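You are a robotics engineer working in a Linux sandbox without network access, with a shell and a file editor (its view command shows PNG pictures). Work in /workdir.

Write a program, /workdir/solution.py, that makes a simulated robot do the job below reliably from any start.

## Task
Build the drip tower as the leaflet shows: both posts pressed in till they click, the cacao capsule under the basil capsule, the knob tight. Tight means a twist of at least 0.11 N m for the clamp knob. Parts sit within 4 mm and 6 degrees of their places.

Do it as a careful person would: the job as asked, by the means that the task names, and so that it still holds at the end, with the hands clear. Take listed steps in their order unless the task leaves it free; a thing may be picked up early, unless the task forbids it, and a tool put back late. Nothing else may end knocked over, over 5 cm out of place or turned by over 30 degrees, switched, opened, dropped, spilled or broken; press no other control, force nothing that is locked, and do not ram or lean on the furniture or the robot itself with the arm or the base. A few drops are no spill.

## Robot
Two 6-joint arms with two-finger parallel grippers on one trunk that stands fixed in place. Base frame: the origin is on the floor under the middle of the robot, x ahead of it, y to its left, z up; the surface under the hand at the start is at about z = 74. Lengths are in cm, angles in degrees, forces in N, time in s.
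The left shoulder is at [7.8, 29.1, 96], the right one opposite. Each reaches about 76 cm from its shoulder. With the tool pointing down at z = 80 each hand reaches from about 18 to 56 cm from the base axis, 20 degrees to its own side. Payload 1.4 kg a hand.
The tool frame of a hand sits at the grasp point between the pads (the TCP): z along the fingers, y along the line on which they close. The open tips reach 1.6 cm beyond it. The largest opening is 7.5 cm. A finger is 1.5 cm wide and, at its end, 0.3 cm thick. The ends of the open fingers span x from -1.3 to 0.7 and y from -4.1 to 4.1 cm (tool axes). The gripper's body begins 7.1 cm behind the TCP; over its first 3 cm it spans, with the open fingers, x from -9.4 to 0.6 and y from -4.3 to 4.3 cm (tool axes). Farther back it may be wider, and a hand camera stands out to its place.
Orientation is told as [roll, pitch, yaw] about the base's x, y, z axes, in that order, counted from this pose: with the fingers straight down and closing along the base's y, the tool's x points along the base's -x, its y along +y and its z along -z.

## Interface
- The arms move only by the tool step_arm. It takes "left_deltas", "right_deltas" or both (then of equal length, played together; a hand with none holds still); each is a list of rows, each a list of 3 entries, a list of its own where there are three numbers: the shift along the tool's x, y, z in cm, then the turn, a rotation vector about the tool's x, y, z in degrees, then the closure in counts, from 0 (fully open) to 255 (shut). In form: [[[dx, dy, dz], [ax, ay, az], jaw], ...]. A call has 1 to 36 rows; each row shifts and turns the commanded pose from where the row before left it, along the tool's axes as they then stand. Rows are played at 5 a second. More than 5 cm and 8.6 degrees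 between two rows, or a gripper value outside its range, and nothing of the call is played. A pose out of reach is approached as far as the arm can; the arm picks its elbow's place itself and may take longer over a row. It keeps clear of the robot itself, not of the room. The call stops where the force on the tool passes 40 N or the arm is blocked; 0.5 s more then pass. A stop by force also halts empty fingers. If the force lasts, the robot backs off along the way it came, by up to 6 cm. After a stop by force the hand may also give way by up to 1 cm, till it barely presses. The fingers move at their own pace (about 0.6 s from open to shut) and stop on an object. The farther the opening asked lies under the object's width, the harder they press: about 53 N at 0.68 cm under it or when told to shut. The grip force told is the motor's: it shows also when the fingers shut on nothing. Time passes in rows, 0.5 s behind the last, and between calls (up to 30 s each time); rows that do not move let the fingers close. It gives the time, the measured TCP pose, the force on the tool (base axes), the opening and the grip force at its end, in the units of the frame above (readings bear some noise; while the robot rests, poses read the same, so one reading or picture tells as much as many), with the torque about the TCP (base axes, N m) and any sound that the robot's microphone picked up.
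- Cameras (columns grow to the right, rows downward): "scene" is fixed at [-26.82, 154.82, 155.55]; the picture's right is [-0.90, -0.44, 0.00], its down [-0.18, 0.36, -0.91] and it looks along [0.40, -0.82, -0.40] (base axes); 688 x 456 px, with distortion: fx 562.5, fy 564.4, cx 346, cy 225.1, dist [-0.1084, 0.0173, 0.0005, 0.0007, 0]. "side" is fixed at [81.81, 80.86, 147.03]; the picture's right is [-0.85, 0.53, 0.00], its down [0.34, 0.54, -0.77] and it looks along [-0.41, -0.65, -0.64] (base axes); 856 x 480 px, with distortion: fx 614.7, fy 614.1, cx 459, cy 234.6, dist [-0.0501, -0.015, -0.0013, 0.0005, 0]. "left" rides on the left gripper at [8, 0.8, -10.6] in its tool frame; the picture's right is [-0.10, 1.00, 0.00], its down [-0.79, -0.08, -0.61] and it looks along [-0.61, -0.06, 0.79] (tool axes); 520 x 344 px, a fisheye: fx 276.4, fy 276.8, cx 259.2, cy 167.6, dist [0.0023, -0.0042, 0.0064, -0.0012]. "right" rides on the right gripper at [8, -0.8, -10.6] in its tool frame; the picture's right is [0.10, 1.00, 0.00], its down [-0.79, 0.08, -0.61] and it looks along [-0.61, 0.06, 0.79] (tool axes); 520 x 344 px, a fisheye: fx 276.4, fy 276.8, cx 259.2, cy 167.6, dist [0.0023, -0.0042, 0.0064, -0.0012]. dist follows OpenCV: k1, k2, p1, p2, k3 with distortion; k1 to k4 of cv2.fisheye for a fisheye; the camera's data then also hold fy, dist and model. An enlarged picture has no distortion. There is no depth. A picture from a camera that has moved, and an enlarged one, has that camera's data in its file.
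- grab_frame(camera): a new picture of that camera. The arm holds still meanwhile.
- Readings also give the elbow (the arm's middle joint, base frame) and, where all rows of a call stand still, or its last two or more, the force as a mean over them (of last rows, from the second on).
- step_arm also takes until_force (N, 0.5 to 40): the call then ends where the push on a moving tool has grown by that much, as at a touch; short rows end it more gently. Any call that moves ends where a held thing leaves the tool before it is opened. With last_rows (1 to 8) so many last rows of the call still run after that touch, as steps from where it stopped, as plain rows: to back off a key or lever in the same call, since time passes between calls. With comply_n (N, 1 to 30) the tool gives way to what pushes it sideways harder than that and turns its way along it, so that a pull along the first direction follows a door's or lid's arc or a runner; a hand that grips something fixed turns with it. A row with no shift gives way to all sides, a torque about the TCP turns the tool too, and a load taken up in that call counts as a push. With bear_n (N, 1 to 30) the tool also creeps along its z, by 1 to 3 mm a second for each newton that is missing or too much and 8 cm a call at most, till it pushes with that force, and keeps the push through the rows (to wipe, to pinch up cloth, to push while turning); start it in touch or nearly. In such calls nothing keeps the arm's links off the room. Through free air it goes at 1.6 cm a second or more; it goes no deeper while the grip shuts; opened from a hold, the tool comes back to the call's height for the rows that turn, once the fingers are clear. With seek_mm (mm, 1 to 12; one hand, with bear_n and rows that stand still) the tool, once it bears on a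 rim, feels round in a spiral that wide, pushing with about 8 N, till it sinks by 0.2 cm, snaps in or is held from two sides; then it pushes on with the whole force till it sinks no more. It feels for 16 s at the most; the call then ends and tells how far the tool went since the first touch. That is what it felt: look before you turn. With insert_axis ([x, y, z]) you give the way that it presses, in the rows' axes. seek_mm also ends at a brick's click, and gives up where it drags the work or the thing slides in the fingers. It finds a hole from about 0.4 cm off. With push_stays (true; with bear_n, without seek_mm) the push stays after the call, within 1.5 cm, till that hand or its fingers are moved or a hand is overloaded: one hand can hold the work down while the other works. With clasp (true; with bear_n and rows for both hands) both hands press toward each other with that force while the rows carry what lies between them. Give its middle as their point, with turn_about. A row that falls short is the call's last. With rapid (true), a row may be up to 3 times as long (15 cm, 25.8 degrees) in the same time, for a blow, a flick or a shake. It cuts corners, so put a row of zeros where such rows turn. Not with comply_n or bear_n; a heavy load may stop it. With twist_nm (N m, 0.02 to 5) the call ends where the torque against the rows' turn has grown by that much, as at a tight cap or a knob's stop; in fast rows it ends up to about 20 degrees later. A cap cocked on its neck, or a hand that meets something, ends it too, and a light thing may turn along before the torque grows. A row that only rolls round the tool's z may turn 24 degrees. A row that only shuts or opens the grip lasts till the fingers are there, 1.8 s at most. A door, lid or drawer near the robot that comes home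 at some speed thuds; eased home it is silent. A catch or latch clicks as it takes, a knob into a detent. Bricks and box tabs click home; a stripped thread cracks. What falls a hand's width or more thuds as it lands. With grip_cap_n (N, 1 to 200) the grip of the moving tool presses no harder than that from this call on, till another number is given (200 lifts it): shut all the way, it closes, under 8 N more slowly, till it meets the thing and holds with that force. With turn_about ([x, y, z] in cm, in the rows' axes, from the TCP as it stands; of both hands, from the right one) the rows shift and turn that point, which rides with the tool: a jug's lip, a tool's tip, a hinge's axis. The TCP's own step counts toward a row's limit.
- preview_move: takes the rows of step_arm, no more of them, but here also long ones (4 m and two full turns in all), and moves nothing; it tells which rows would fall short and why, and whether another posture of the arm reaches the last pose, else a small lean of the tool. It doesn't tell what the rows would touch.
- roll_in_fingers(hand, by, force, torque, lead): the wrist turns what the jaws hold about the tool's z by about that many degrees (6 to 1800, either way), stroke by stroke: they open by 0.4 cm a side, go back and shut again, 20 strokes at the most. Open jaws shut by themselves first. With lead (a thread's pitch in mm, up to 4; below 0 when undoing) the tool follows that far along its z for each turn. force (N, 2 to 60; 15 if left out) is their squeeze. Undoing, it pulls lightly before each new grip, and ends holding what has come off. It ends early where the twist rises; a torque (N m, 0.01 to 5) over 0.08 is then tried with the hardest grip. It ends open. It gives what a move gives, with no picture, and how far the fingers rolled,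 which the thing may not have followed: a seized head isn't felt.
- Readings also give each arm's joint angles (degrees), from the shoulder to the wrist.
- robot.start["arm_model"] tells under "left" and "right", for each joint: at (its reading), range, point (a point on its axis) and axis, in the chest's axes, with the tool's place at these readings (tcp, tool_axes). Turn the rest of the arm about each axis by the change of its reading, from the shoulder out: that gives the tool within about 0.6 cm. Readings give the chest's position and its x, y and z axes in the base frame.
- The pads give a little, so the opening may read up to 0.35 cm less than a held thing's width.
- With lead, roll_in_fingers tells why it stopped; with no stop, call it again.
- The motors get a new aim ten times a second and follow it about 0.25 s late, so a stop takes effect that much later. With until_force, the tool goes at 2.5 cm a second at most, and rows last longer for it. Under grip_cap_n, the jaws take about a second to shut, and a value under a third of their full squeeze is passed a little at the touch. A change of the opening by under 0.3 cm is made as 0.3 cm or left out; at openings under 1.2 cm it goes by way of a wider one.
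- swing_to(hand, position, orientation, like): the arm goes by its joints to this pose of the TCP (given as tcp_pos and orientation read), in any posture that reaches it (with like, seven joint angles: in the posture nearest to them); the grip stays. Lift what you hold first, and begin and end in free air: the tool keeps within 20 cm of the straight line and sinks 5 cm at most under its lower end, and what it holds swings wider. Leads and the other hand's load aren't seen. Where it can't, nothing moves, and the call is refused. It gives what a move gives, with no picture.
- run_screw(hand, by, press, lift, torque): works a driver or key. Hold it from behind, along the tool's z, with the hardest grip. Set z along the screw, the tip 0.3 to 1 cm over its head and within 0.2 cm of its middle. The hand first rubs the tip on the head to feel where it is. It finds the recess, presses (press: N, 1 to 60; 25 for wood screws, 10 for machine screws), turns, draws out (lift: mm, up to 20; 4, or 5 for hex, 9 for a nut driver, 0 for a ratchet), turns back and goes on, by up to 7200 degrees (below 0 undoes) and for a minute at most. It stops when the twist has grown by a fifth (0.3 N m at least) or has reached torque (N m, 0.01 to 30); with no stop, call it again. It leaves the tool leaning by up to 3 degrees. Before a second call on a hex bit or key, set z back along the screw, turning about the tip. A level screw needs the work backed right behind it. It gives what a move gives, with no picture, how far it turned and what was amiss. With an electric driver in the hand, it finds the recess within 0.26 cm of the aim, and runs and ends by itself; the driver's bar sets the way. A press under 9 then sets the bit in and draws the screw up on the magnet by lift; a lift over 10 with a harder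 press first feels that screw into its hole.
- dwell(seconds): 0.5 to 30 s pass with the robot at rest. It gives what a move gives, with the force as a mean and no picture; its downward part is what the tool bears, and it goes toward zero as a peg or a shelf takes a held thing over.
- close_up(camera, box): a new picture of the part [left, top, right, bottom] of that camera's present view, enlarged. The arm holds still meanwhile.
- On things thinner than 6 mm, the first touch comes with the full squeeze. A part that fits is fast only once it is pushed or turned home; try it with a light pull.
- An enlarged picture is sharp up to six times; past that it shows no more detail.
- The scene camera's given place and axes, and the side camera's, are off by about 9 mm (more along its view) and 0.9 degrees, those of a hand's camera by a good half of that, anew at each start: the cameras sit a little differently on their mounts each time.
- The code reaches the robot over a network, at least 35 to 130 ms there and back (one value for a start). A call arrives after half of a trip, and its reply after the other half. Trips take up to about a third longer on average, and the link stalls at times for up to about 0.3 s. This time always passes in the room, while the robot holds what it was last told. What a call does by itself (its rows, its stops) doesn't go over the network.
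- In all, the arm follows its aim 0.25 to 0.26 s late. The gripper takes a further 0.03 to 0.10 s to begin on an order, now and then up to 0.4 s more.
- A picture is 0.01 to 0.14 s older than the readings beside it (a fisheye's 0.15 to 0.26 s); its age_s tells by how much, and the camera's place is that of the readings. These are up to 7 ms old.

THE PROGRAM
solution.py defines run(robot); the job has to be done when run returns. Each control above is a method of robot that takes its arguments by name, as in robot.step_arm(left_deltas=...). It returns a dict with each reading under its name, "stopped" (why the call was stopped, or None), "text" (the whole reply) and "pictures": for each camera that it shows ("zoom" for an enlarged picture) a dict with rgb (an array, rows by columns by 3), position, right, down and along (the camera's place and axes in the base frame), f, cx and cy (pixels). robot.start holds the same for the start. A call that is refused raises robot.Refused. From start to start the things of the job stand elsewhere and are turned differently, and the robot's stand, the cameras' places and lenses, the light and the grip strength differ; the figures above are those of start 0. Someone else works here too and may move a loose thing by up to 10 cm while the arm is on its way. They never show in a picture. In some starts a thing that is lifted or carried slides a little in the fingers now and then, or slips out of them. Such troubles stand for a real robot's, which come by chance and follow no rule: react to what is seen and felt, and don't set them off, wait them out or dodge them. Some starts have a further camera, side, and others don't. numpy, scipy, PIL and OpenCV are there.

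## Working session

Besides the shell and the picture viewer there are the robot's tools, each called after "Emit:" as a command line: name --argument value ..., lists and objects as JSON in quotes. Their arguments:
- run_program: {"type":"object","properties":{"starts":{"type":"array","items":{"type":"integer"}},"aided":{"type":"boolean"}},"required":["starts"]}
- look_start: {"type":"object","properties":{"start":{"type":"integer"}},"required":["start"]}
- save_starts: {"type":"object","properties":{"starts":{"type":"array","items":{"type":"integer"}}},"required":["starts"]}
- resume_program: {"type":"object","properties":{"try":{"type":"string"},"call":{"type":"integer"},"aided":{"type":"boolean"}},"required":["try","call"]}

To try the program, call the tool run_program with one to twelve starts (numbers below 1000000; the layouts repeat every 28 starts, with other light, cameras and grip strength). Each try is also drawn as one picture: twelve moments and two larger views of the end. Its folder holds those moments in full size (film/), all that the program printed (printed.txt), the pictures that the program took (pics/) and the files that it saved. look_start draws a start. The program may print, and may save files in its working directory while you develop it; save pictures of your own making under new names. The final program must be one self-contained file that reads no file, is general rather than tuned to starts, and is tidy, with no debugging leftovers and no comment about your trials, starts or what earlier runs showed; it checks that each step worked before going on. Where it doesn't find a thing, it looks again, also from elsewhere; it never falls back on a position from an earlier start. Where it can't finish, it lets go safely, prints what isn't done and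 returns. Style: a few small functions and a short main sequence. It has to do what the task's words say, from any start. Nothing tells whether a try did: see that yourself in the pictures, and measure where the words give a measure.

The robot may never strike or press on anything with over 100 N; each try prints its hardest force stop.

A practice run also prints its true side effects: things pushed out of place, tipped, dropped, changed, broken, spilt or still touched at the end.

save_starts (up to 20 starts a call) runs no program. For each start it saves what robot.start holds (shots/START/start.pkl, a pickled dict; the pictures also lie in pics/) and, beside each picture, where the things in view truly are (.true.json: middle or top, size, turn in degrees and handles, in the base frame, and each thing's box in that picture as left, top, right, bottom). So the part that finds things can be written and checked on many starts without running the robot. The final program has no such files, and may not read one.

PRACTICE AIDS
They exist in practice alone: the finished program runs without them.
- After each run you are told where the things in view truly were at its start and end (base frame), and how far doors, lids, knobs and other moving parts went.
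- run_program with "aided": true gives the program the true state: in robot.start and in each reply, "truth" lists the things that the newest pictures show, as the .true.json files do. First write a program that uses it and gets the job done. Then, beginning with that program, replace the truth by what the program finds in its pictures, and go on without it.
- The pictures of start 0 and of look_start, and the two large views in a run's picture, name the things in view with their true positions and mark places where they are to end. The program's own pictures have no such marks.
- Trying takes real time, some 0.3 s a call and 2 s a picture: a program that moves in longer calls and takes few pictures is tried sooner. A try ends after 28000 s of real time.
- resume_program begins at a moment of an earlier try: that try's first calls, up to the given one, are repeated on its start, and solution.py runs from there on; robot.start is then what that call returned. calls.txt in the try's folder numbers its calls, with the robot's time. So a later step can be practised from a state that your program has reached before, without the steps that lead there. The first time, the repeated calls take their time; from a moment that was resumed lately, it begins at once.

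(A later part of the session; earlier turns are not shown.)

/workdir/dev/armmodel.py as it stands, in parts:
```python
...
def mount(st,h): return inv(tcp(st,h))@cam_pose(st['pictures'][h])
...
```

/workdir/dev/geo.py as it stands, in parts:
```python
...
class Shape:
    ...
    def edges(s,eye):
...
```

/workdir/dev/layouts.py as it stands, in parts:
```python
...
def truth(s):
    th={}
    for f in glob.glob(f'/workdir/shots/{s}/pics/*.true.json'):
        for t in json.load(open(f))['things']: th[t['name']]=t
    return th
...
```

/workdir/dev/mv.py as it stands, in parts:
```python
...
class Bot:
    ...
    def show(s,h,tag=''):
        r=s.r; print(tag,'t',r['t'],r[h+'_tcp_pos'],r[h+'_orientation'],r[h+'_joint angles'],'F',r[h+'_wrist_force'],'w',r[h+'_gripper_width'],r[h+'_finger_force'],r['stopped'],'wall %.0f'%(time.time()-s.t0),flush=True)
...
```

View /workdir/tmp/a.png

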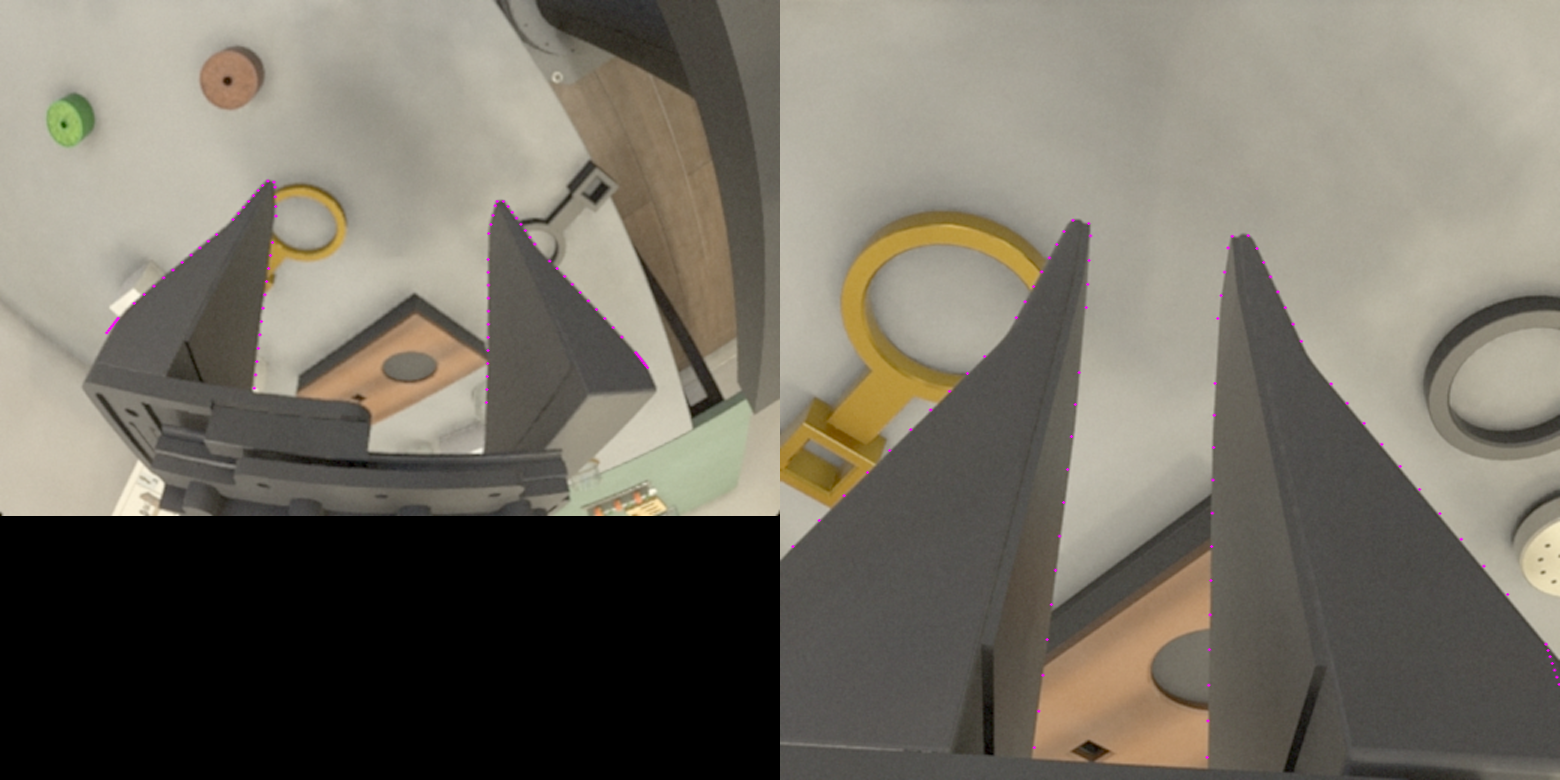

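```bash
mkdir -p /workdir/src; cd /workdir/src; cat > a_math.py <<'E'
"""Builds the drip tower with both arms, guided by the two hand cameras.

One Kalman filter holds the pose of every part and the errors of both arms; it is fed by fitting the parts'
edges to pictures. Lengths are in cm, angles in degrees, forces in N. Poses are 4x4 matrices.
"""
from functools import cached_property

import cv2
import numpy as np
from scipy.sparse.csgraph import dijkstra
from scipy.spatial import ConvexHull
from scipy.spatial.transform import Rotation

inv, norm = np.linalg.inv, np.linalg.norm
X, Y, Z = range(3)
TABLE = 74.0
DEG = np.pi / 180


class Trouble(Exception):
    """A step did not work."""


# ---------------------------------------------------------------- poses

def shift(x=0.0, y=0.0, z=0.0):
    T = np.zeros(np.broadcast(x, y, z).shape + (4, 4)) + np.eye(4)
    T[..., X, 3], T[..., Y, 3], T[..., Z, 3] = x, y, z
    return T


def turn(axis, degrees):
    a, i, j = np.radians(degrees), (axis + 1) % 3, (axis + 2) % 3
    T = np.zeros(np.shape(a) + (4, 4)) + np.eye(4)
    T[..., i, i] = T[..., j, j] = np.cos(a)
    T[..., j, i], T[..., i, j] = np.sin(a), -np.sin(a)
    return T


def pose(R, p):
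    T = shift(*p)
    T[:3, :3] = R
    return T


def twist(d):
    """The pose made of the shift d[:3] and the rotation vector d[3:] (radians)."""
    return pose(Rotation.from_rotvec(d[3:]).as_matrix(), d[:3])


def between(A, B):
    """The twist that takes pose A to pose B, in A's axes."""
    D = inv(A) @ B
    return np.concatenate([D[..., :3, 3], Rotation.from_matrix(D[..., :3, :3]).as_rotvec()], -1)


def apply(T, points):
    return points @ np.swapaxes(T[..., :3, :3], -1, -2) + (T[:3, 3] if T.ndim == 2 else T[..., None, :3, 3])


def adjoint(T):
    """Maps a twist in T's axes to one in the base frame."""
    R = T[:3, :3]
    return np.block([[R, np.cross(T[:3, 3], R.T).T], [np.zeros((3, 3)), R]])


def heading(T):
    return np.degrees(np.arctan2(T[..., Y, X], T[..., X, X]))


def lean(T):
    return np.degrees(np.arccos(np.clip(T[..., Z, Z], -1, 1)))


def wrap(degrees, period=360):
    return (degrees + period / 2) % period - period / 2


def spread(sideways, up, tilt, yaw):
    """Standard deviations of a pose, from cm and degrees."""
    return np.array([sideways, sideways, up, tilt * DEG, tilt * DEG, yaw * DEG])


def pointing(azimuth, tilt):
    """A tool that points down, leaning forward by tilt toward azimuth."""
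    return turn(Z, azimuth) @ turn(Y, 180 - np.asarray(tilt, float))


# ---------------------------------------------------------------- kinematics of one arm (side: left 1, right -1)

LOWER = np.array([-148, -88, 18, -88, 2, -118.])
UPPER = np.array([173, 118, 175, 88, 178, 118.])
JOINT_AXES = (Z, Y, Y, Y, X, Z)
UPPER_ARM, FOREARM, WRIST_LINK, ELBOW_BEND = 26.4, 25.225, 7.4, 13.77
WRIST_TO_TOOL = shift(4.4, 0, 16.63)


def shoulder(side):
    return shift(6, 30 * side, 96)


def senses(side):
    return np.array([-side, 1, 1, 1, -side, -side])


def links(side, q):
    """The frames behind the six joints and the tool's frame, seen from the shoulder."""
    angles = (q - [0, 0, ELBOW_BEND, -ELBOW_BEND, 90, 0]) * senses(side)
    steps = shift(), shift(2), shift(z=UPPER_ARM), shift(z=FOREARM), shift(z=WRIST_LINK), shift()
    frames = [np.eye(4)]
    for j, (step, axis) in enumerate(zip(steps, JOINT_AXES)):
        frames.append(frames[-1] @ step @ turn(axis, angles[..., j]))
    return np.stack(frames[1:] + [frames[-1] @ WRIST_TO_TOOL], -3)


def joint_lines(side, frames):
    """A point on each joint's axis, and the axis."""
    axes = np.stack([frames[..., j, :3, axis] for j, axis in enumerate(JOINT_AXES)], -2)
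    return frames[..., :6, :3, 3], axes * senses(side)[:, None]


def solve_joints(side, T):
    """The joint angles for the tool pose T seen from the shoulder; nan where it is out of reach."""
    x, y, z = np.moveaxis((T @ inv(WRIST_TO_TOOL))[..., :3, 3], -1, 0)
    swing = np.arctan2(y, x)
    M = turn(Z, -np.degrees(swing)) @ T
    pitch = np.arctan2(M[..., X, Z], M[..., Z, Z]) % (2 * np.pi)
    r, z = np.hypot(x, y) - 2 - WRIST_LINK * np.sin(pitch), z - WRIST_LINK * np.cos(pitch)
    k = (r * r + z * z - UPPER_ARM ** 2 - FOREARM ** 2) / (2 * UPPER_ARM * FOREARM)
    elbow = np.arccos(np.where(np.abs(k) <= 1, k, np.nan))
    lift = np.arctan2(r, z) - np.arctan2(FOREARM * np.sin(elbow), UPPER_ARM + FOREARM * np.cos(elbow))
    angles = np.stack([swing, lift, elbow, pitch - lift - elbow, -np.arcsin(np.clip(M[..., Y, Z], -1, 1)),
                       np.arctan2(M[..., Y, X], M[..., Y, Y])], -1)
    return np.degrees(angles) * senses(side) + [0, 0, ELBOW_BEND, -ELBOW_BEND, 90, 0]


def joint_room(q):
    """How far the joints are from their limits; negative where q can't be reached."""
    return np.nan_to_num(np.minimum(q - LOWER, UPPER - q).min(-1), nan=-99)


def gravity_levers(side, q):
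    """The lever of the hand's weight about each joint, in units of 30 cm."""
    frames = links(side, q)
    points, axes = joint_lines(side, frames)
    return -np.cross(axes, (frames[..., 5, :, :] @ shift(z=7))[..., None, :3, 3] - points)[..., Z] / 30
E
cat > b_shapes.py <<'E'


# ---------------------------------------------------------------- shapes

def corners(width, depth, z, x=0.0):
    return np.array([[x + i * width / 2, j * depth / 2, z] for i, j in ((1, 1), (-1, 1), (-1, -1), (1, -1))])


def ring(radius, z, x=0.0, count=20):
    a = np.arange(count) * 2 * np.pi / count
    return np.c_[x + radius * np.cos(a), radius * np.sin(a), np.full(count, z)]


class Solid:
    """A convex solid, perhaps with an upright bore; a clear one hides nothing."""

    def __init__(self, vertices, bore=0.0, x=0.0, clear=False):
        planes = ConvexHull(vertices).equations
        self.planes = planes[np.unique(planes.round(3), axis=0, return_index=True)[1]]
        self.vertices, self.bore, self.x, self.clear = vertices, bore, x, clear
        self.middle = vertices.mean(0)
        self.radius = norm(vertices - self.middle, axis=1).max()

    def distance(self, points):
        outside = (points @ self.planes[:, :3].T + self.planes[:, 3]).max(1)
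        return np.maximum(outside, self.bore - np.hypot(points[:, X] - self.x, points[:, Y])) if self.bore else outside

    def hides(self, points, eye, grow):
        """Which lines of sight from the points to the eye pass through the solid, grown by a margin."""
        rays, hidden = eye - points, np.zeros(len(points), bool)
        nearest = np.clip(((self.middle - points) * rays).sum(1) / (rays * rays).sum(1), 0, 1)
        close = norm(points + nearest[:, None] * rays - self.middle, axis=1) < self.radius + abs(grow)
        if close.any() and not self.clear:
            points, rays = points[close], rays[close]
            slope = rays @ self.planes[:, :3].T + 1e-12
            t = (grow - self.planes[:, 3] - points @ self.planes[:, :3].T) / slope
            ends = np.where(slope < 0, t, 0).max(1).clip(0), np.where(slope > 0, t, 1).min(1).clip(None, 1)
            off_axis = np.max([norm((points + t[:, None] * rays)[:, :2] - [self.x, 0], axis=1) for t in ends], 0)
            hidden[close] = (ends[0] < ends[1]) & (off_axis > (self.bore - grow if self.bore else -1))
        return hidden


class Shape:
    """A thing's sharp edges (points with directions), round walls and solids, in its own frame."""

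    def __init__(self):
        self.points, self.directions, self.walls, self.solids = np.zeros((0, 3)), np.zeros((0, 3)), [], []

    def edge(self, points, directions):
        self.points = np.vstack([self.points, points])
        self.directions = np.vstack([self.directions, np.broadcast_to(directions, points.shape)])
        return self

    def line(self, a, b, count=8):
        a, b = np.array(a, float), np.array(b, float)
        return self.edge(a + np.outer(np.linspace(.12, .88, count), b - a), (b - a) / norm(b - a))

    def circle(self, radius, z, x=0.0, count=36):
        return self.edge(ring(radius, z, x, count), np.cross([0, 0, 1], ring(1, 0, 0, count)))

    def rectangle(self, width, depth, z, x=0.0, count=8):
        c = corners(width, depth, z, x)
        for i in range(4):
            self.line(c[i], c[i - 1], count)
        return self

    def solid(self, *vertices, **options):
        self.solids.append(Solid(np.vstack(vertices), **options))
        return self

    def block(self, width, depth, low, high, x=0.0, count=8, ends=(1, 1), uprights=None, bore=0.0):
        foot, top = corners(width, depth, low, x), corners(width, depth, high, x)
        for a, b in zip(foot, top):
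            self.line(a, b, uprights or max(3, count // 2))
        for z in np.compress(ends, (low, high)):
            self.rectangle(width, depth, z, x, count)
        return self.solid(foot, top, bore=bore, x=x)

    def drum(self, radius, low, high, x=0.0, top=None, ends=(1, 1), count=6, **options):
        rims = (radius, low), (top or radius, high)
        for r, z in np.compress(ends, rims, 0):
            self.circle(r, z, x, 36 if r > 1 else 16)
        if count:
            self.walls.append((x, *rims, count))
        return self.solid(*[ring(r, z, x) for r, z in rims], x=x, **options)

    def outline(self, eye):
        """The sharp edges and the walls' silhouettes as seen from the eye."""
        view = Shape().edge(self.points, self.directions)
        for x, (r0, z0), (r1, z1), count in self.walls:
            k = (r0 + (r1 - r0) * (eye[Z] - z0) / (z1 - z0)) / np.hypot(eye[X] - x, eye[Y])
            for side in (1, -1) if abs(k) < 1 else ():
                a = np.arctan2(eye[Y], eye[X] - x) + side * np.arccos(k)
                view.line(*[(x + r * np.cos(a), r * np.sin(a), z) for r, z in ((r0, z0), (r1, z1))], count)
        return view.points, view.directions

    @cached_property
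    def skin(self):
        """Points spread over the solids, for clearance checks."""
        layers = []
        for solid in self.solids:
            foot, top = (half[::1 + len(half) // 20] for half in np.split(solid.vertices, 2))
            layers += list(np.linspace(foot, top, 2 + int(norm(top[0] - foot[0]) / 2)))
        return np.vstack(layers)

    @cached_property
    def bounds(self):
        """The middle of a ball that holds the shape, and its radius."""
        middle = (self.skin.min(0) + self.skin.max(0)) / 2
        return middle, norm(self.skin - middle, axis=1).max()


# ---------------------------------------------------------------- the gripper, in the tool's frame

FINGER_OUTLINE = np.array([[-5, .21, -3.67], [-.73, -.01, 1.29], [.67, -.01, 1.47], [.72, .27, 1.46],
                           [.66, .78, -1.17], [.66, 2.38, -4.97]])
FINGER_SECTIONS = (1.5, -.65, .28), (-1.2, -2.9, .8), (-3.7, -5.4, 1.9), (-5, -9.4, 2.4), (-6.4, -9.4, 2.1)
PAD = shift(.05, 0, 1.1)


def camera_mount(side):
    """The hand camera's pose in the tool's frame, as drawn."""
    axes = [[-.0975 * side, -.787, -.6093], [.9952, -.077 * side, -.06 * side], [0, -.6122, .7907]]
    return pose(Rotation.from_matrix(axes).as_matrix(), (7.95, .775 * side, -10.585))


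def finger_sections(width, side):
    """Cross-sections of one finger from tip to root (height, back edge and thickness in FINGER_SECTIONS)."""
    return np.array([[[x, side * (width / 2 + y), z] for x in (.7, back) for y in (0, thick)]
                     for z, back, thick in FINGER_SECTIONS])


def gripper_shape(width):
    shape = Shape()
    for side in (1, -1):
        outline = (FINGER_OUTLINE + [0, width / 2, 0]) * [1, side, 1]
        for a, b, count in zip(outline, outline[1:], (12, 4, 2, 7, 10)):
            shape.line(a, b, count)
        sections = finger_sections(width, side)
        shape.solid(*sections[:2]).solid(*sections[1::2]).solid(*sections[3:])
    shape.solid(corners(10.2, 9.4, -5.9, -4.4), corners(10.2, 9.4, -9, -4.4))
    return shape.solid(ring(3.2, -9, -4.4), ring(4.5, -26, -4.4))


def gripper_balls(width):
    """Balls (middle and radius) that stand for the hand in clearance checks."""
    points = []
    for side in (1, -1):
        sections = finger_sections(width, side)
        points += [np.linspace(a, b, n, endpoint=False) for a, b, n in zip(sections, sections[1:], (4, 2, 1, 1))]
        points += [(sections[1:, :2] + sections[1:, 2:]) / 2]
    points = np.vstack([p.reshape(-1, 3) for p in points])
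    body = [(x, y, -7.6, 2.1) for x in (-.9, -4.4, -7.9) for y in (-3, 0, 3)]
    wrist = [(-4.4, 0, -11.5, 3.6), (-4.4, 0, -16.6, 4.4), (-9, 0, -16.6, 4)]
    camera = [(.5, 0, -12.3, 1.4), (3, 0, -12.3, 1.4), (5.5, 0, -12.3, 1.6), (8.3, 0, -11.8, 2.5)]
    return np.vstack([np.c_[points, np.zeros(len(points))], body, wrist, camera])
E
cat > c_parts.py <<'E'


# ---------------------------------------------------------------- the parts; z counts from a part's foot

BASE, FLASK, FUNNEL, GLASS, FILTER = 'tower base', 'small flask', 'drip funnel', 'infusion glass', 'stem filter'
CACAO, BASIL, SPREADER, KNOB = 'cacao capsule', 'basil capsule', 'drip spreader', 'clamp knob'
LONG_POST, SHORT_POST, SMALL_ARM, LARGE_ARM = 'long post', 'short post', 'small ring arm', 'large ring arm'
RESERVOIR, LID, NEEDLE = 'rum reservoir', 'reservoir lid', 'valve needle'
FUNNEL_RACK, POST_RACK = 'funnel rack', 'post rack'

RECESS_X, SOCKET_X, ARM_REACH = 3.53, -4.98, 8.5


def ring_arm(outer, inner):
    """The origin lies under the middle of the collar, and x points to the ring."""
    shape = Shape().block(3.18, 3.18, 0, 1.55, count=5, bore=1.1).rectangle(2.1, 2.1, 1.55, count=4)
    shape.drum(outer, 0, .95, ARM_REACH, bore=inner, count=2).circle(inner, 0, ARM_REACH).circle(inner, .95, ARM_REACH)
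    for y in (-.9, .9):
        for z in (0, .95):
            shape.line((1.6, y, z), (ARM_REACH - outer, y, z))
    return shape.solid(corners(3.6, 1.8, 0, 3.3), corners(3.6, 1.8, .95, 3.3))


def beaker(radius, height, flange, level):
    shape = Shape().drum(radius, 1.0, height, ends=(0, 1), count=10, bore=radius - .15, clear=True)
    return shape.drum(flange, level - .4, level, bore=radius, count=0).drum(.5, 0, 1.0, ends=(0, 0), count=0, clear=True)


def post(shoulder_at, top):
    shape = Shape().block(2.79, 2.79, 2.1, shoulder_at, count=5, uprights=12)
    return shape.block(1.88, 1.88, shoulder_at, top, count=4).block(1.35, 1.35, 0, 2.1, count=3, ends=(1, 0))


def capsule():
    return Shape().drum(2.16, 0, 2.12).circle(.365, 2.12, count=12)


SHAPES = {
    BASE: Shape().block(19.98, 11.59, 0, 2.95, count=20, uprights=4, ends=(0, 1)).rectangle(19.98, 11.59, 2.38, count=20)
                 .circle(3.0, 2.95, RECESS_X).rectangle(1.42, 1.42, 2.95, SOCKET_X, 4),
    FLASK: Shape().drum(2.79, 0, 3.68, ends=(1, 0), clear=True).drum(2.79, 3.68, 5.54, top=1.5, ends=(0, 0), clear=True)
                  .drum(1.5, 5.54, 6.42, ends=(0, 1), count=3, clear=True),
    FUNNEL: Shape().drum(2.4, 1.81, 3.09, count=4).drum(.5, 0, 1.81, top=2.4, ends=(0, 0), count=0),
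    GLASS: beaker(2.43, 6.77, 2.99, 3.46),
    RESERVOIR: beaker(2.73, 7.3, 3.3, 3.26),
    FILTER: Shape().drum(2.18, 0, .43, ends=(0, 1), count=0).drum(.29, .43, 7.25, ends=(0, 0), count=12),
    CACAO: capsule(),
    BASIL: capsule(),
    SPREADER: Shape().drum(2.56, .49, 1.58, count=3).circle(.5, 1.58, count=12).drum(2.1, 0, .49, ends=(0, 0), count=0),
    LID: Shape().drum(2.88, .57, 1.5, count=3).circle(.3, 1.5, count=12).drum(2.4, 0, .57, ends=(0, 0), count=0),
    KNOB: Shape().drum(1.55, 1.3, 2.48, ends=(0, 1), count=4).drum(1.39, 0, 1.3, ends=(1, 0), count=4),
    NEEDLE: Shape().drum(.855, 6.49, 7.9).drum(.22, 0, 6.49, ends=(0, 0), count=14),
    LONG_POST: post(13.57, 15.18).rectangle(1.41, 1.41, 15.18, count=4),
    SHORT_POST: post(10.33, 11.79).drum(.36, 11.79, 13.1, ends=(0, 0), count=4),
    SMALL_ARM: ring_arm(3.47, 2.71),
    LARGE_ARM: ring_arm(3.75, 3.01),
    FUNNEL_RACK: Shape().block(26.04, 8.4, 0, 4.45, -10.02, 16, ends=(0, 1), uprights=5)
                        .circle(2.73, 4.45, -9.02).circle(3.02, 4.45, -18.81),
    POST_RACK: Shape().block(19, 5.58, 0, 4.47, count=16, ends=(0, 1), uprights=5),
}
E
cat > d_world.py <<'E'


# ---------------------------------------------------------------- the estimate of arms and things

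class Belief:
    """A Kalman filter over six-vectors: small errors of poses, and joint offsets."""

    def __init__(self):
        self.guesses, self.cov = [], np.zeros((0, 0))

    def add(self, guess, sigma):
        guess.at = slice(len(self.cov), len(self.cov) + 6)
        self.guesses.append(guess)
        self.cov = np.pad(self.cov, (0, 6))
        self.loosen(guess, sigma)
        return guess

    def loosen(self, guess, sigma):
        self.cov[guess.at, guess.at] += np.diag(np.square(sigma))

    def renew(self, guess, J, sigma):
        """From now on the error of guess is J times the errors held so far, plus new noise."""
        rows = J @ self.cov
        self.cov[guess.at], self.cov[:, guess.at] = rows, rows.T
        self.cov[guess.at, guess.at] = rows @ J.T
        self.loosen(guess, sigma)

    def slopes(self, *terms):
        """The 6 x n matrix that holds each (guess, 6 x 6 block) of terms in that guess's columns."""
        J = np.zeros((6, len(self.cov)))
        for guess, block in terms:
            J[:, guess.at] += block
        return J

    def update(self, residual, noise):
        """residual() gives the measured less the expected twist, and its slopes."""
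        total = np.zeros(len(self.cov))
        for _ in range(4):
            error, J = residual()
            gain = self.cov @ J.T @ inv(J @ self.cov @ J.T + noise)
            step = gain @ (error + J @ total) - total
            total += step
            for guess in self.guesses:
                guess.nudge(step[guess.at])
            if norm(J @ step) < .02:
                break
        self.cov -= gain @ (J @ self.cov)
        self.cov = (self.cov + self.cov.T) / 2


class Offsets:
    def __init__(self, value):
        self.value = np.array(value, float)

    def nudge(self, step):
        self.value = self.value + step


class Frame:
    def __init__(self, T):
        self.T = T

    def nudge(self, step):
        self.T = self.T @ twist(step)


class ArmModel:
    """Where an arm's tool and camera truly are, given its joint readings q."""
    WOBBLE = spread(.04, .04, .06, .1)

    def __init__(self, belief, side):
        self.belief, self.side, self.q, self.width = belief, side, np.zeros(6), 7.5
        self.root = belief.add(Frame(shoulder(side)), spread(1.2, 1.0, .9, .9))
        self.zero = belief.add(Offsets(np.zeros(6)), [1.2, 1.2, 1.2, 3, 3, 3])
        self.sag = belief.add(Offsets([0, .37, 0, .5, 1.25, 0]), [0, .15, .15, .25, .3, 0])
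        self.wobble = belief.add(Frame(np.eye(4)), self.WOBBLE)
        self.mount = belief.add(Frame(camera_mount(side)), spread(.4, .6, .45, .45))

    def set_joints(self, q):
        """The part of the error that follows no rule fades as the posture changes."""
        keep = np.exp(-np.abs(q - self.q).max() / 12)
        self.q, self.wobble.T = q, twist(keep * between(np.eye(4), self.wobble.T))
        self.belief.renew(self.wobble, self.belief.slopes((self.wobble, keep * np.eye(6))),
                          self.WOBBLE * np.sqrt(1 - keep ** 2))

    def frames(self, q):
        true = q + self.zero.value + self.sag.value * gravity_levers(self.side, q)
        return self.root.T @ links(self.side, true)

    def tool_at(self, q):
        return self.frames(q)[..., 6, :, :] @ self.wobble.T

    def joints_for(self, T):
        q = solve_joints(self.side, inv(self.root.T) @ T @ inv(self.wobble.T)) - self.zero.value
        return q - self.sag.value * gravity_levers(self.side, q)

    @property
    def pose(self):
        return self.tool_at(self.q)

    @property
    def camera(self):
        return self.pose @ self.mount.T

    def slopes(self):
        points, axes = joint_lines(self.side, self.frames(self.q))
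        joints = np.c_[np.cross(points, axes), axes].T * DEG
        return self.belief.slopes((self.root, adjoint(self.root.T)), (self.zero, joints),
                                  (self.sag, joints * gravity_levers(self.side, self.q)),
                                  (self.wobble, adjoint(self.pose)))

    def camera_slopes(self):
        return self.slopes() + self.belief.slopes((self.mount, adjoint(self.camera)))


class Thing(Frame):
    """A part or a rack. Its pose T counts from the hand that holds it, else from the robot's base."""

    def __init__(self, belief, name, shape):
        super().__init__(np.eye(4))
        self.belief, self.name, self.shape, self.holder, self.known = belief, name, shape, None, False
        belief.add(self, np.zeros(6))

    @property
    def pose(self):
        return self.holder.pose @ self.T if self.holder else self.T

    @property
    def middle(self):
        return apply(self.pose, self.shape.bounds[0])

    def slopes(self):
        return self.belief.slopes((self, adjoint(self.pose))) + (self.holder.slopes() if self.holder else 0)

    def put(self, T, sigma, like=None, holder=None):
        """Take the thing to be at T, as far off as the thing or arm named by like, and by sigma more."""
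        J = (like.slopes() if like else self.belief.slopes()) - (holder.slopes() if holder else 0)
        self.belief.renew(self, adjoint(inv(T)) @ J, sigma)
        self.T, self.holder, self.known = inv(holder.pose) @ T if holder else T, holder, True
E
cat > e_vision.py <<'E'


# ---------------------------------------------------------------- fitting edges to pictures

class Picture:
    def __init__(self, rgb, focal, centre, fisheye=None):
        self.rgb, self.focal, self.centre, self.fisheye = rgb, np.array(focal), np.array(centre), fisheye
        self.size = np.array(rgb.shape[1::-1])

    def pixels(self, points):
        """Where points in the camera's frame show."""
        flat, depth = points[..., :2], points[..., 2:]
        if self.fisheye is None:
            return flat / np.maximum(depth, 1e-3) * self.focal + self.centre
        radius = norm(flat, axis=-1, keepdims=True) + 1e-9
        angle = np.arctan2(radius, depth)
        return flat / radius * angle * np.polyval([*self.fisheye[3::-1], 1], angle ** 2) * self.focal + self.centre

    def shows(self, pixels, border=3):
        return ((pixels > border) & (pixels < self.size - 1 - border)).all(-1)

    @cached_property
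    def half(self):
        return Picture(cv2.pyrDown(self.rgb), self.focal / 2, self.centre / 2, self.fisheye)

    @cached_property
    def smooth(self):
        return cv2.GaussianBlur(self.rgb.astype(np.float32), (0, 0), .7)

    @cached_property
    def field(self):
        return edge_field(cv2.GaussianBlur(self.smooth, (0, 0), .8))

    def sample(self, pixels):
        pixels = pixels.astype(np.float32)
        return cv2.remap(self.smooth, pixels[..., X], pixels[..., Y], cv2.INTER_LINEAR, borderMode=cv2.BORDER_REPLICATE)

    def offsets(self, pixels, normals, sigma):
        """How far along each normal the nearby edge lies, and how sure that is (0 to 1)."""
        steps = np.arange(-int(3 * sigma) - 3, int(3 * sigma) + 4)
        across, along = pixels[:, None] + steps[:, None] * normals[:, None], normals[:, None, ::-1] * [1, -1]
        profile = sum(self.sample(across + k * along) for k in (-1.5, 0, 1.5)) / 3
        slope = norm(profile[:, 2:] - profile[:, :-2], axis=2) / 2
        before, here, after = slope[:, :-2], slope[:, 1:-1], slope[:, 2:]
        contrast = here / (1.6 + .03 * profile[:, 2:-2].mean(2))
        peak = (here > before) & (here >= after) & (contrast > .5)
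        place = steps[2:-2] + peak * .5 * (before - after) / np.minimum(before - 2 * here + after, -1e-6)
        weight = peak * contrast ** 2 / (1 + contrast ** 2) * np.exp(-.5 * (place / sigma) ** 2)
        total = weight.sum(1)
        return (weight * place).sum(1) / (total + 1e-9), total / (total + .15)

    def best_shift(self, pixels, normals, reach):
        """The shift of a whole outline, up to reach pixels, at which it meets the most edges."""
        field, size, score = np.pad(self.field, ((reach, reach), (reach, reach), (0, 0))), 2 * reach + 1, 0
        for (x, y), direction in zip(np.round(pixels).astype(int), doubled(normals)):
            score = score + field[y:y + size, x:x + size] @ direction
        steps = np.arange(-reach, reach + 1)
        score = score * (1 - .15 * (steps ** 2 + steps[:, None] ** 2) / reach ** 2)
        return steps[list(np.unravel_index(score.argmax(), score.shape))][::-1]


def edge_field(image, floor=1.5):
    """Per pixel, the edge's normal with its angle doubled, and a length near 1 where the edge is clear."""
    gx, gy = cv2.Sobel(image, -1, 1, 0, scale=1 / 8), cv2.Sobel(image, -1, 0, 1, scale=1 / 8)
    xx, xy, yy = (np.einsum('ijk,ijk->ij', a, b) for a, b in ((gx, gx), (gx, gy), (gy, gy)))
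    return np.dstack([xx - yy, 2 * xy]) / (xx + yy + (floor + .03 * image[..., 1]) ** 2)[..., None]


def doubled(normals):
    return np.c_[normals[:, X] ** 2 - normals[:, Y] ** 2, 2 * normals[:, X] * normals[:, Y]].astype(np.float32)


def project(picture, T, points, directions):
    """Pixels and normals of a shape's edge points at pose T, and how they move along the normal as T twists."""
    moved = picture.pixels(apply(T, points + 1e-3 * np.r_[np.zeros((1, 3)), np.eye(3)][:, None]))
    slopes = np.moveaxis(moved[1:] - moved[0], 0, 1) * 1e3
    tangents = np.einsum('ni,nij->nj', directions, slopes)
    normals = tangents[:, ::-1] * [-1, 1] / (norm(tangents, axis=1, keepdims=True) + 1e-9)
    push = np.einsum('nij,nj->ni', slopes, normals)
    return moved[0], normals, np.c_[push, np.cross(points, push)]


def hidden(points, eye, screens):
    """Which points the screens, each a shape with its pose and a margin, hide from the eye."""
    out = np.zeros(len(points), bool)
    for shape, T, grow in screens:
        back = inv(T)
        local, local_eye = apply(back, points), apply(back, eye)
        for solid in shape.solids:
            out |= solid.hides(local, local_eye, grow)
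    return out


def visible_edges(picture, shape, T, screens):
    """The edge points of a shape that show in the picture. All poses count from the camera."""
    eye = inv(T)[:3, 3]
    points, directions = shape.outline(eye)
    sight = (points - eye) / norm(points - eye, axis=1, keepdims=True)
    keep = picture.shows(picture.pixels(apply(T, points))) & (np.abs((sight * directions).sum(1)) < .97)
    points, directions = points[keep], directions[keep]
    keep = ~hidden(apply(T, points), np.zeros(3), screens)
    return points[keep], directions[keep]


class Fit:
    """The pose T, from the camera, at which a shape's edges best meet those of a picture.

    It starts from a guess with covariance prior. score (0 to 1) tells how well they meet, and count on how many
    points; info is what the picture alone tells about the pose.
    """

    def __init__(self, picture, shape, guess, prior, screens, self_hiding=True):
        self.T, self.score, self.count, self.info = guess, 0.0, 0, np.zeros((6, 6))
        self.guess, self.stiffness = guess, inv(prior + 1e-10 * np.eye(6))
        for stage in range(2):
            own = [(shape, self.T, -.03)] * self_hiding
            self.edges = visible_edges(picture, shape, self.T, screens + own)
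            self.count = len(self.edges[0])
            if self.count < 10:
                self.score = 0.0
                return
            if stage:
                self.refine(picture, (1.5, 1.2, 1, 1))
            else:
                self.search(picture, prior)

    def search(self, picture, prior):
        pixels, _, J = project(picture, self.T, *self.edges)
        doubt, levels = np.sqrt(np.percentile(((J @ prior) * J).sum(1), 90)), [picture]
        while doubt > 3 * 2 ** (len(levels) - 1) and np.ptp(pixels, axis=0).max() > 35 * 2 ** len(levels):
            levels.append(levels[-1].half)
        if doubt > 1:
            pixels, normals, J = project(levels[-1], self.T, *self.edges)
            inside, reach = levels[-1].shows(pixels, 0), int(min(3 * doubt / 2 ** (len(levels) - 1) + 2, 60))
            self.step(J, normals @ levels[-1].best_shift(pixels[inside], normals[inside], reach), np.ones(len(J)))
        for level in levels[::-1]:
            self.refine(level, (2.5, 2, 1.5, 1.2) if level is levels[-1] and doubt > 1 else (1.5, 1.2))

    def refine(self, picture, sigmas):
        for sigma in sigmas:
            pixels, normals, J = project(picture, self.T, *self.edges)
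            offsets, sure = picture.offsets(pixels, normals, sigma)
            sure = sure * picture.shows(pixels)
            self.step(J, 1.15 * offsets, sure)
        self.score = (sure * np.exp(-.25 * offsets ** 2)).mean() / .85

    def step(self, J, offsets, weights):
        self.info = (J.T * weights) @ J * .5
        pull = J.T @ (weights * offsets) * .5 - self.stiffness @ between(self.guess, self.T)
        self.T = self.T @ twist(np.linalg.solve(self.info + self.stiffness, pull))

    def noise(self):
        """The covariance of the measured pose, allowing for small errors in the shape's measures."""
        points = self.edges[0]
        middle = points.mean(0)
        size, sight = norm(points - middle, axis=1).mean(), middle - inv(self.T)[:3, 3]
        floor = np.diag(np.r_[[.012] * 3, [.012 / size] * 3] ** 2)
        floor[:3, :3] += np.outer(sight, sight) * (.015 / size) ** 2
        lever = adjoint(shift(*middle))
        return inv(self.info + np.diag([1e-3] * 3 + [1e-1] * 3)) + lever @ floor @ lever.T

    def measured(self):
        """The pose with the guess's pull taken out again."""
        pull = self.stiffness @ between(self.guess, self.T)
        return np.linalg.solve(self.info + np.diag([1e-3] * 3 + [1e-1] * 3), pull)
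E
```

```text
(no output)
```

```bash
cd /workdir/src; cat > f_scene.py <<'E'


# ---------------------------------------------------------------- the scene: what is where, and what is in the way

TRUNK = Shape().solid(corners(24, 100, 84, 1), corners(24, 100, 97, 1))
CAMERA_BOOM = Shape().solid(corners(3, 3.6, -10.4, 8.3), corners(3, 3.6, -13.6, 8.3)).solid(
    corners(7, 1.4, -11.6, 3.5), corners(7, 1.4, -13, 3.5))
LIMBS = [Shape().solid(ring(3.8, -3, count=8), ring(3.8, length + 3, count=8)) for length in (UPPER_ARM, FOREARM)]
FOREARM_BALLS = np.array([[0, 0, z, 4.2] for z in np.linspace(3, FOREARM, 5)])
SEEN = .55


class View:
    """A picture from one arm's camera, with the postures of both arms at that moment."""

    def __init__(self, arm, picture, arms):
        self.arm, self.picture, self.postures = arm, picture, [(a, a.q, a.width) for a in arms]

    def __enter__(self):
        self.now = [(arm, arm.q, arm.width) for arm, _, _ in self.postures]
        self.restore(self.postures)

    def __exit__(self, *_):
        self.restore(self.now)

    @staticmethod
    def restore(postures):
        for arm, q, arm.width in postures:
            arm.set_joints(q)


class Scene:
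    def __init__(self):
        self.belief, self.arms = Belief(), []
        self.things = {name: Thing(self.belief, name, shape) for name, shape in SHAPES.items()}

    def __getitem__(self, name):
        return self.things[name]

    def known(self, but=()):
        return [thing for thing in self.things.values() if thing.known and thing not in but]

    @staticmethod
    def arm_shapes(arm):
        frames = arm.frames(arm.q)
        return [(gripper_shape(round(arm.width, 1)), arm.pose), (CAMERA_BOOM, arm.pose), *zip(LIMBS, frames[1:3])]

    def screens(self, arm, but=()):
        """All that may hide something from the arm's camera, with poses from that camera."""
        back = inv(arm.camera)
        screens = [(thing.shape, back @ thing.pose, .04) for thing in self.known(but)]
        for other in self.arms:
            shapes = self.arm_shapes(other)
            screens += [(shape, back @ T, .12) for shape, T in (shapes[:1] if other is arm else shapes)]
        return screens

    def obstacles(self, arm, but=()):
        """All that the arm must keep clear of."""
        shapes = [(thing.shape, thing.pose) for thing in self.known(but) if thing.holder is not arm]
        return shapes + [(TRUNK, np.eye(4))] + [s for other in self.arms if other is not arm for s in self.arm_shapes(other)]

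    def relative(self, arm, thing):
        """The thing's pose from the arm's camera, and the slopes of its error."""
        return inv(arm.camera) @ thing.pose, adjoint(inv(thing.pose)) @ (thing.slopes() - arm.camera_slopes())

    def fit(self, arm, picture, thing, sigma=np.zeros(6), nudge=np.eye(4)):
        """Fits a thing where it is expected, allowing for sigma more doubt than the filter has."""
        T, J = self.relative(arm, thing)
        prior = J @ self.belief.cov @ J.T + np.diag(np.square(sigma))
        return Fit(picture, thing.shape, T @ nudge, prior, self.screens(arm, [thing]))

    def absorb(self, arm, thing, fit):
        def residual():
            T, J = self.relative(arm, thing)
            return between(T, fit.T) + fit.remainder(), J
        self.belief.update(residual, fit.noise())

    def watch(self, arm, picture, things):
        """Corrects the estimate by those of the things that show where they are expected. Returns their fits."""
        fits = {}
        for thing in things:
            fits[thing] = fit = self.fit(arm, picture, thing)
            if fit.score > SEEN:
                self.absorb(arm, thing, fit)
        return fits

    def watch_fingers(self, arm, picture):
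        """Corrects the camera's place on the hand by the fingers' outline."""
        def relative():
            return inv(arm.mount.T), self.belief.slopes((arm.mount, -adjoint(arm.mount.T)))

        def residual():
            T, J = relative()
            return between(T, fit.T) + fit.remainder(), J
        T, J = relative()
        fit = Fit(picture, gripper_shape(arm.width), T, J @ self.belief.cov @ J.T, [], self_hiding=False)
        if fit.score > .7:
            self.belief.update(residual, fit.noise() + np.diag(spread(.04, .04, .15, .15) ** 2))
        return fit.score > .7


def clearance(balls, obstacles, table=True):
    """For each row of balls (middle and radius), the least distance to the obstacles; at most 4 cm."""
    points, radii = balls[..., :3].reshape(-1, 3), balls[..., 3].ravel()
    gaps = np.minimum(points[:, Z] - TABLE if table else np.inf, radii + 4)
    for shape, T in obstacles:
        middle, radius = shape.bounds
        near = np.flatnonzero(np.square(points - apply(T, middle)).sum(1) < np.square(radius + gaps))
        if len(near):
            local = apply(inv(T), points[near])
            gaps[near] = np.min([gaps[near]] + [solid.distance(local) for solid in shape.solids], 0)
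    return (gaps - radii).reshape(balls.shape[:-1]).min(-1)


def carry(T, balls):
    """The balls moved to each of the poses T."""
    points = apply(T, balls[:, :3])
    return np.concatenate([points, np.broadcast_to(balls[:, 3:], points.shape[:-1] + (1,))], -1)


def as_balls(points):
    return np.c_[points, np.zeros(len(points))]
E
python3 - <<'E'
import re
p='/workdir/src/e_vision.py'; s=open(p).read()
s=s.replace('''    def measured(self):
        """The pose with the guess's pull taken out again."""''','''    def remainder(self):
        """The twist by which the guess has held the fit back."""''')
open(p,'w').write(s)
p='/workdir/src/b_shapes.py'; s=open(p).read()
s=s.replace('def gripper_shape(width):','@lru_cache(256)\ndef gripper_shape(width):')
open(p,'w').write(s)
p='/workdir/src/a_math.py'; s=open(p).read()
s=s.replace('import cached_property','import cached_property, lru_cache')
open(p,'w').write(s)
E
cat > g_arm.py <<'E'


# ---------------------------------------------------------------- moving an arm

TRAVEL = np.array([.8, .8, .6, .45, .35, .22])        # cm of the hand's travel per degree of each joint
STIFFNESS = np.array([90, 90, 90, 13, 10, 10]) * DEG  # N m per degree
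FULL_OPENING = 7.5


class Dropped(Trouble):
    """What the hand held has left it."""


class Arm(ArmModel):
    def __init__(self, robot, scene, name):
        super().__init__(scene.belief, 1 if name == 'left' else -1)
        self.robot, self.scene, self.name, self.opening, self.bias = robot, scene, name, FULL_OPENING, np.zeros(6)
        self.random = np.random.default_rng(0)
        scene.arms.append(self)
        self.read(robot.start)
        self.command = self.q

    @property
    def other(self):
        return next(arm for arm in self.scene.arms if arm is not self)

    @property
    def held(self):
        return next((thing for thing in self.scene.known() if thing.holder is self), None)

    @property
    def home(self):
        return shift(30, 47 * self.side, 102) @ pointing(30 * self.side, 20)

    def read(self, reply):
        R = Rotation.from_euler('xyz', reply[self.name + '_orientation'], degrees=True).as_matrix()
        self.read_pose(pose(R, reply[self.name + '_tcp_pos']) @ pointing(0, 0))
        self.width, self.squeeze = reply[self.name + '_gripper_width'], reply[self.name + '_finger_force']

    def read_pose(self, T):
        q = solve_joints(self.side, inv(shoulder(self.side)) @ T)
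        if np.isfinite(q).all():
            self.set_joints(q)

    def play(self, path, **options):
        """Sends the joint readings of path as rows. Returns the last reply."""
        jaw = int(round(255 * (1 - np.clip(self.opening / FULL_OPENING, 0, 1))))
        for first in range(0, len(path), 36):
            chunk = np.vstack([self.command, path[first:first + 36]])
            tools = links(self.side, chunk)[:, 6]
            rows = [[d[:3].tolist(), np.degrees(d[3:]).tolist(), jaw] for d in between(tools[:-1], tools[1:])]
            reply = self.robot.step_arm(**{self.name + '_deltas': rows}, **options)
            for arm in self.scene.arms:
                arm.read(reply)
            self.command = chunk[-1]
            if reply['stopped']:
                self.command, self.bias = self.q, np.zeros(6)
                raise (Dropped if 'left the tool' in reply['stopped'] else Trouble)(reply['stopped'])
        return reply

    def pace(self, a, b, step):
        """Rows from a to b that start and end gently; the fastest moves the hand by about step."""
        tools = links(self.side, np.linspace(a, b, 9))[:, 6]
        moves = between(tools[:-1], tools[1:])
        length = 8 * max(norm(moves[:, :3], axis=1).max(), norm(moves[:, 3:], axis=1).max() / DEG / 2)
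        count = int(np.ceil(1.3 * length / step + 1e-6))
        u = np.arange(1, count + 1) / count
        return a + np.outer(u - .3 * np.sin(2 * np.pi * u) / (2 * np.pi), b - a)

    def move_joints(self, *corners_, step=3.5, **options):
        ends = [self.command, *corners_]
        return self.play(np.vstack([self.pace(a, b, step) for a, b in zip(ends, ends[1:])]), **options)

    def slide(self, T, step=1.0):
        """Moves the tool straight to T."""
        start = self.pose
        d = between(start, T)
        count = int(np.ceil(max(norm(d[:3]), norm(d[3:]) / DEG / 3) / 2 + 1e-6))
        path = self.joints_for(np.array([start @ twist(d * k / count) for k in range(1, count + 1)]))
        if joint_room(path).min() < 0:
            raise Trouble('out of reach')
        self.move_joints(*(path + self.bias), step=step)

    def settle(self, T, tolerance=.05, tries=5):
        """Leads the command until the soft joints have brought the tool to T. Only for free air."""
        for _ in range(tries):
            error = between(self.pose, T)
            if norm(error[:3]) < tolerance and norm(error[3:]) < 8 * tolerance * DEG:
                return
            goal = self.joints_for(T)
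            if joint_room(goal) < 0:
                raise Trouble('out of reach')
            command = self.command + goal - self.q
            self.bias = (command - goal).clip(-1.5, 1.5)
            self.move_joints(goal + self.bias)

    def set_opening(self, opening, **options):
        self.opening = opening
        self.play(self.command[None], **options)

    def balls(self, q, width):
        frames = self.frames(q)
        return np.concatenate([carry(frames[..., 6, :, :], gripper_balls(width)),
                               carry(frames[..., 2, :, :], FOREARM_BALLS)], -2)

    def room(self, q, obstacles):
        """The clearance of the arm and its load at the postures q."""
        widths = {round(self.width, 1)} | (set() if self.held else {self.opening})
        balls = [self.balls(q, width) for width in widths]
        if self.held:
            balls.append(carry(self.tool_at(q) @ self.held.T, as_balls(self.held.shape.skin)))
        return clearance(np.concatenate(balls, -2), obstacles)

    def route(self, goal, margin):
        """Corners of a way to the posture goal that keeps a margin, except close to its ends."""
        obstacles, ends = self.scene.obstacles(self), np.array([self.q, goal])
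        moves = [(shift(z=up), back) for up in (3, 8, 15, 24) for back in (0, 5, 13)]
        tools = [lift @ shift(*-back * outward) @ T for T in self.tool_at(ends) for lift, back in moves
                 for outward in [np.r_[(T - self.root.T)[:2, 3] / norm((T - self.root.T)[:2, 3]), 0]]]
        near = self.joints_for(np.array(tools + [self.home]))
        near = near[joint_room(near) > 2]
        mixed = self.random.dirichlet(np.full(len(near), .05), 40) @ near + self.random.normal(0, 9, (40, 6))
        vias = np.vstack([near, mixed[joint_room(mixed) > 2]])
        nodes = np.vstack([ends, vias[self.room(vias, obstacles) > margin]])
        costs = norm((nodes[:, None] - nodes) * TRAVEL, axis=2) + 3
        tight, checked = self.room(ends, obstacles), set()
        while True:
            total, previous = dijkstra(costs, indices=1, return_predecessors=True)
            if not np.isfinite(total[0]):
                return None
            way = [0]
            while way[-1] != 1:
                way.append(previous[way[-1]])
            for a, b in set(zip(way, way[1:])) - checked:
                q = np.linspace(nodes[a], nodes[b], int(costs[a, b] / 1.2))
                need = np.min(tight - .15 + .08 * margin * norm((q[:, None] - ends) * TRAVEL, axis=2), 1)
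                if (self.room(q, obstacles) < np.minimum(need, margin)).any():
                    costs[a, b] = costs[b, a] = np.inf
                    break
                checked.add((a, b))
            else:
                return nodes[way[1:]]

    def travel(self, T):
        """Moves the tool to T round all that is known."""
        goal = self.joints_for(T)
        if joint_room(goal) < 0:
            raise Trouble('out of reach')
        for margin in (3, 2, 1.2):
            way = self.route(goal, margin)
            if way is not None:
                self.bias = np.zeros(6)
                return self.move_joints(*way[:-1], way[-1], way[-1])
        raise Trouble('no free way')

    def snap(self, box=None):
        """A view from the hand's camera, of all it sees or enlarged from a box."""
        reply = (self.robot.grab_frame(camera=self.name) if box is None else
                 self.robot.close_up(camera=self.name, box=[int(b) for b in box]))
        data = next(iter(reply['pictures'].values()))
        axes = Rotation.from_matrix(np.c_[data['right'], data['down'], data['along']]).as_matrix()
        self.read_pose(pose(axes, data['position']) @ inv(camera_mount(self.side)))
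        return View(self, as_picture(data), self.scene.arms)
E
cat >> e_vision.py <<'E'


def as_picture(data):
    fisheye = data['dist'] if data.get('model') == 'fisheye' else None
    return Picture(np.asarray(data['rgb']), (data['f'], data.get('fy', data['f'])), (data['cx'], data['cy']), fisheye)
E
cd ..; cat > dev/lib.py <<'E'
"""dev: load the src modules into one namespace (file names kept for tracebacks)"""
import glob, sys, types, os
def load(root='/workdir/src'):
    m=types.ModuleType('tower'); sys.modules['tower']=m
    for f in sorted(glob.glob(root+'/[a-z]_*.py')): exec(compile(open(f).read(),f,'exec'),m.__dict__)
    return m
E
cat > dev/rec.py <<'E'
"""dev: recorder / replayer of robot replies"""
import pickle, cv2, numpy as np, time, os
def pack(r):
    r=dict(r)
    if r.get('pictures'): r['pictures']={k:{**p,'rgb':cv2.imencode('.png',p['rgb'],[cv2.IMWRITE_PNG_COMPRESSION,1])[1]} for k,p in r['pictures'].items()}
    return r
def unpack(r):
    r=dict(r)
    if r.get('pictures'): r['pictures']={k:{**p,'rgb':cv2.imdecode(p['rgb'],1)} for k,p in r['pictures'].items()}
    return r
class Recorder:
    def __init__(s,robot,path='calls.pkl'):
        s.robot,s.start,s.Refused,s.n,s.last=robot,robot.start,robot.Refused,0,robot.start; s.f=open(path,'wb'); pickle.dump(('start',{},pack(robot.start)),s.f); s.truth={}; s.note(robot.start)
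    def note(s,r):
        for t in r.get('truth') or []: s.truth[t['name']]=t
    def __getattr__(s,name):
        if name.startswith('_'): raise AttributeError(name)
        def call(**kw):
            r=getattr(s.robot,name)(**kw); s.n+=1; s.last=r; s.note(r); pickle.dump((name,kw,pack(r)),s.f); s.f.flush(); return r
        return call
def calls(run):
    f=open(run+'/calls.pkl','rb'); out=[]
    while True:
        try: out.append(pickle.load(f))
        except (EOFError,pickle.UnpicklingError): return out
class End(BaseException): pass
class Replay:
    class Refused(Exception): pass
    def __init__(s,run,n=0,stop=10**9):
        s.log=calls(run); s.start=s.last=unpack(s.log[0][2]); s.n=n; s.stop=min(stop,len(s.log)-1); s.truth={}; s.note(s.start)
    note=Recorder.note
    def __getattr__(s,name):
        if name.startswith('_'): raise AttributeError(name)
        def call(**kw):
            if s.n>=s.stop: raise End('end')
            s.n+=1; k,a,r=s.log[s.n]
            if k!=name: raise End(f'diverged at {s.n}: {k} recorded, {name} asked')
            s.last=unpack(r); s.note(r); return s.last
        return call
E
cat > src/h_survey.py <<'E'


# ---------------------------------------------------------------- finding the things

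SURVEY = [  # swing from the shoulder (outward), distance from it, height, the tool's turn beyond the swing, its tilt
    (45, 30, 97, 0, 0), (8, 27, 96, -25, -5), (-30, 28, 97, 20, 0), (-55, 30, 98, -10, 5),
    (-38, 44, 104, 15, 22), (-14, 48, 101, -20, 28), (8, 46, 103, 20, 20), (32, 44, 101, -10, 25)]
UPPER_HALVES = (40, 0, 270, 230), (250, 0, 480, 230)


def survey(arm):
    """Views of the arm's side of the table: each a whole picture and two enlarged ones."""
    views = []
    for swing, distance, height, extra, tilt in SURVEY:
        place = shoulder(arm.side) @ turn(Z, swing * arm.side) @ shift(distance, 0, height - 96)
        arm.travel(place @ pointing(extra * arm.side, tilt))
        views.append([arm.snap(box) for box in (None, *UPPER_HALVES)])
    arm.travel(arm.home)
    return views
E
cat > solution.py <<'E'
import sys; sys.path.insert(0,'/workdir/dev')
import lib, rec
m=lib.load()
def run(robot):
    robot=rec.Recorder(robot); scene=m.Scene(); L,R=(m.Arm(robot,scene,n) for n in('left','right'))
    R.travel(R.home); m.survey(L); m.survey(R)
    import numpy as np; np.set_printoptions(precision=2,suppress=True,linewidth=170)
    for a in(L,R):
        W=m.shift(40,15*a.side,92)@m.pointing(-25*a.side,30); a.travel(W)
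        for d in((0,0,0),(.1,0,0),(0,.1,0),(0,0,-1),(-.2,0,0),(0,-.15,0),(0,0,.3),(0,0,-2)):
            W=m.shift(*d)@W
            if any(d): a.slide(W)
            out=[]
            for k in range(5):
                out.append(((W-a.pose)[:3,3]*10).round(1).tolist()); n=robot.n; a.settle(W,.03,1)
                if robot.n==n: break
            print(d,out,a.bias,file=open('settle.txt','a'))
        a.travel(a.home)
E
python3 - <<'E'
import sys; sys.path.insert(0,'/workdir/dev')
import lib,pickle,time,numpy as np; m=lib.load()
class R: start=pickle.load(open('/workdir/shots/4/start.pkl','rb'))
sc=m.Scene(); L,Rr=(m.Arm(R,sc,n) for n in('left','right'))
print(L.q,R.start['left_joint angles'],Rr.q,R.start['right_joint angles'])
for swing, distance, height, extra, tilt in m.SURVEY:
    T=m.shoulder(1) @ m.turn(2, swing) @ m.shift(distance, 0, height - 96)@m.pointing(extra,tilt); q=L.joints_for(T); t=time.time()
    print(q.round(0),m.joint_room(q).round(),np.abs(L.tool_at(q)-T).max().round(4),(T@L.mount.T)[:3,3].round(),len(L.route(q,3)),round(time.time()-t,2))
print(L.joints_for(L.home))
E
```

```text
[26.42037756  8.57603631 86.18579351 85.3282899  89.73189865 26.42051578] [26.4, 8.6, 0.0, 86.2, 85.3, 89.7, 26.5] [29.07044112 12.09951318 93.67874208 74.02799899 89.65005279 28.97103279] [29.0, 12.0, 0.0, 93.7, 74.0, 89.7, 28.9]
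[-45.  15.  89.  75.  90.  -0.] 13.0 0.0006 [ 21.  46. 108.] 1 0.01
[ -4.  12.  96.  76.  92. -21.] 12.0 0.0006 [ 26.  37. 107.] 1 0.01
[27. 10. 95. 74. 90. 17.] 14.0 0.0006 [ 23.  18. 108.] 1 0.01
[56. 11. 92. 72. 89. -9.] 16.0 0.0006 [ 20.  14. 108.] 2 0.01
[39. 31. 50. 77. 96. 15.] 11.0 0.0012 [ 31.   8. 111.] 1 0.01
[ 12.  33.  55.  65.  80. -19.] 23.0 0.0011 [ 43.  26. 107.] 1 0.01
[-7. 42. 34. 85. 97. 20.] 3.0 0.0013 [ 41.  32. 110.] 1 0.01
[-33.  24.  68.  62.  85. -10.] 26.0 0.0009 [ 32.  50. 107.] 1 0.01
[-35.60683131  -3.82720631  98.72644465  64.75880945  88.07588975
  -5.27066288]
```

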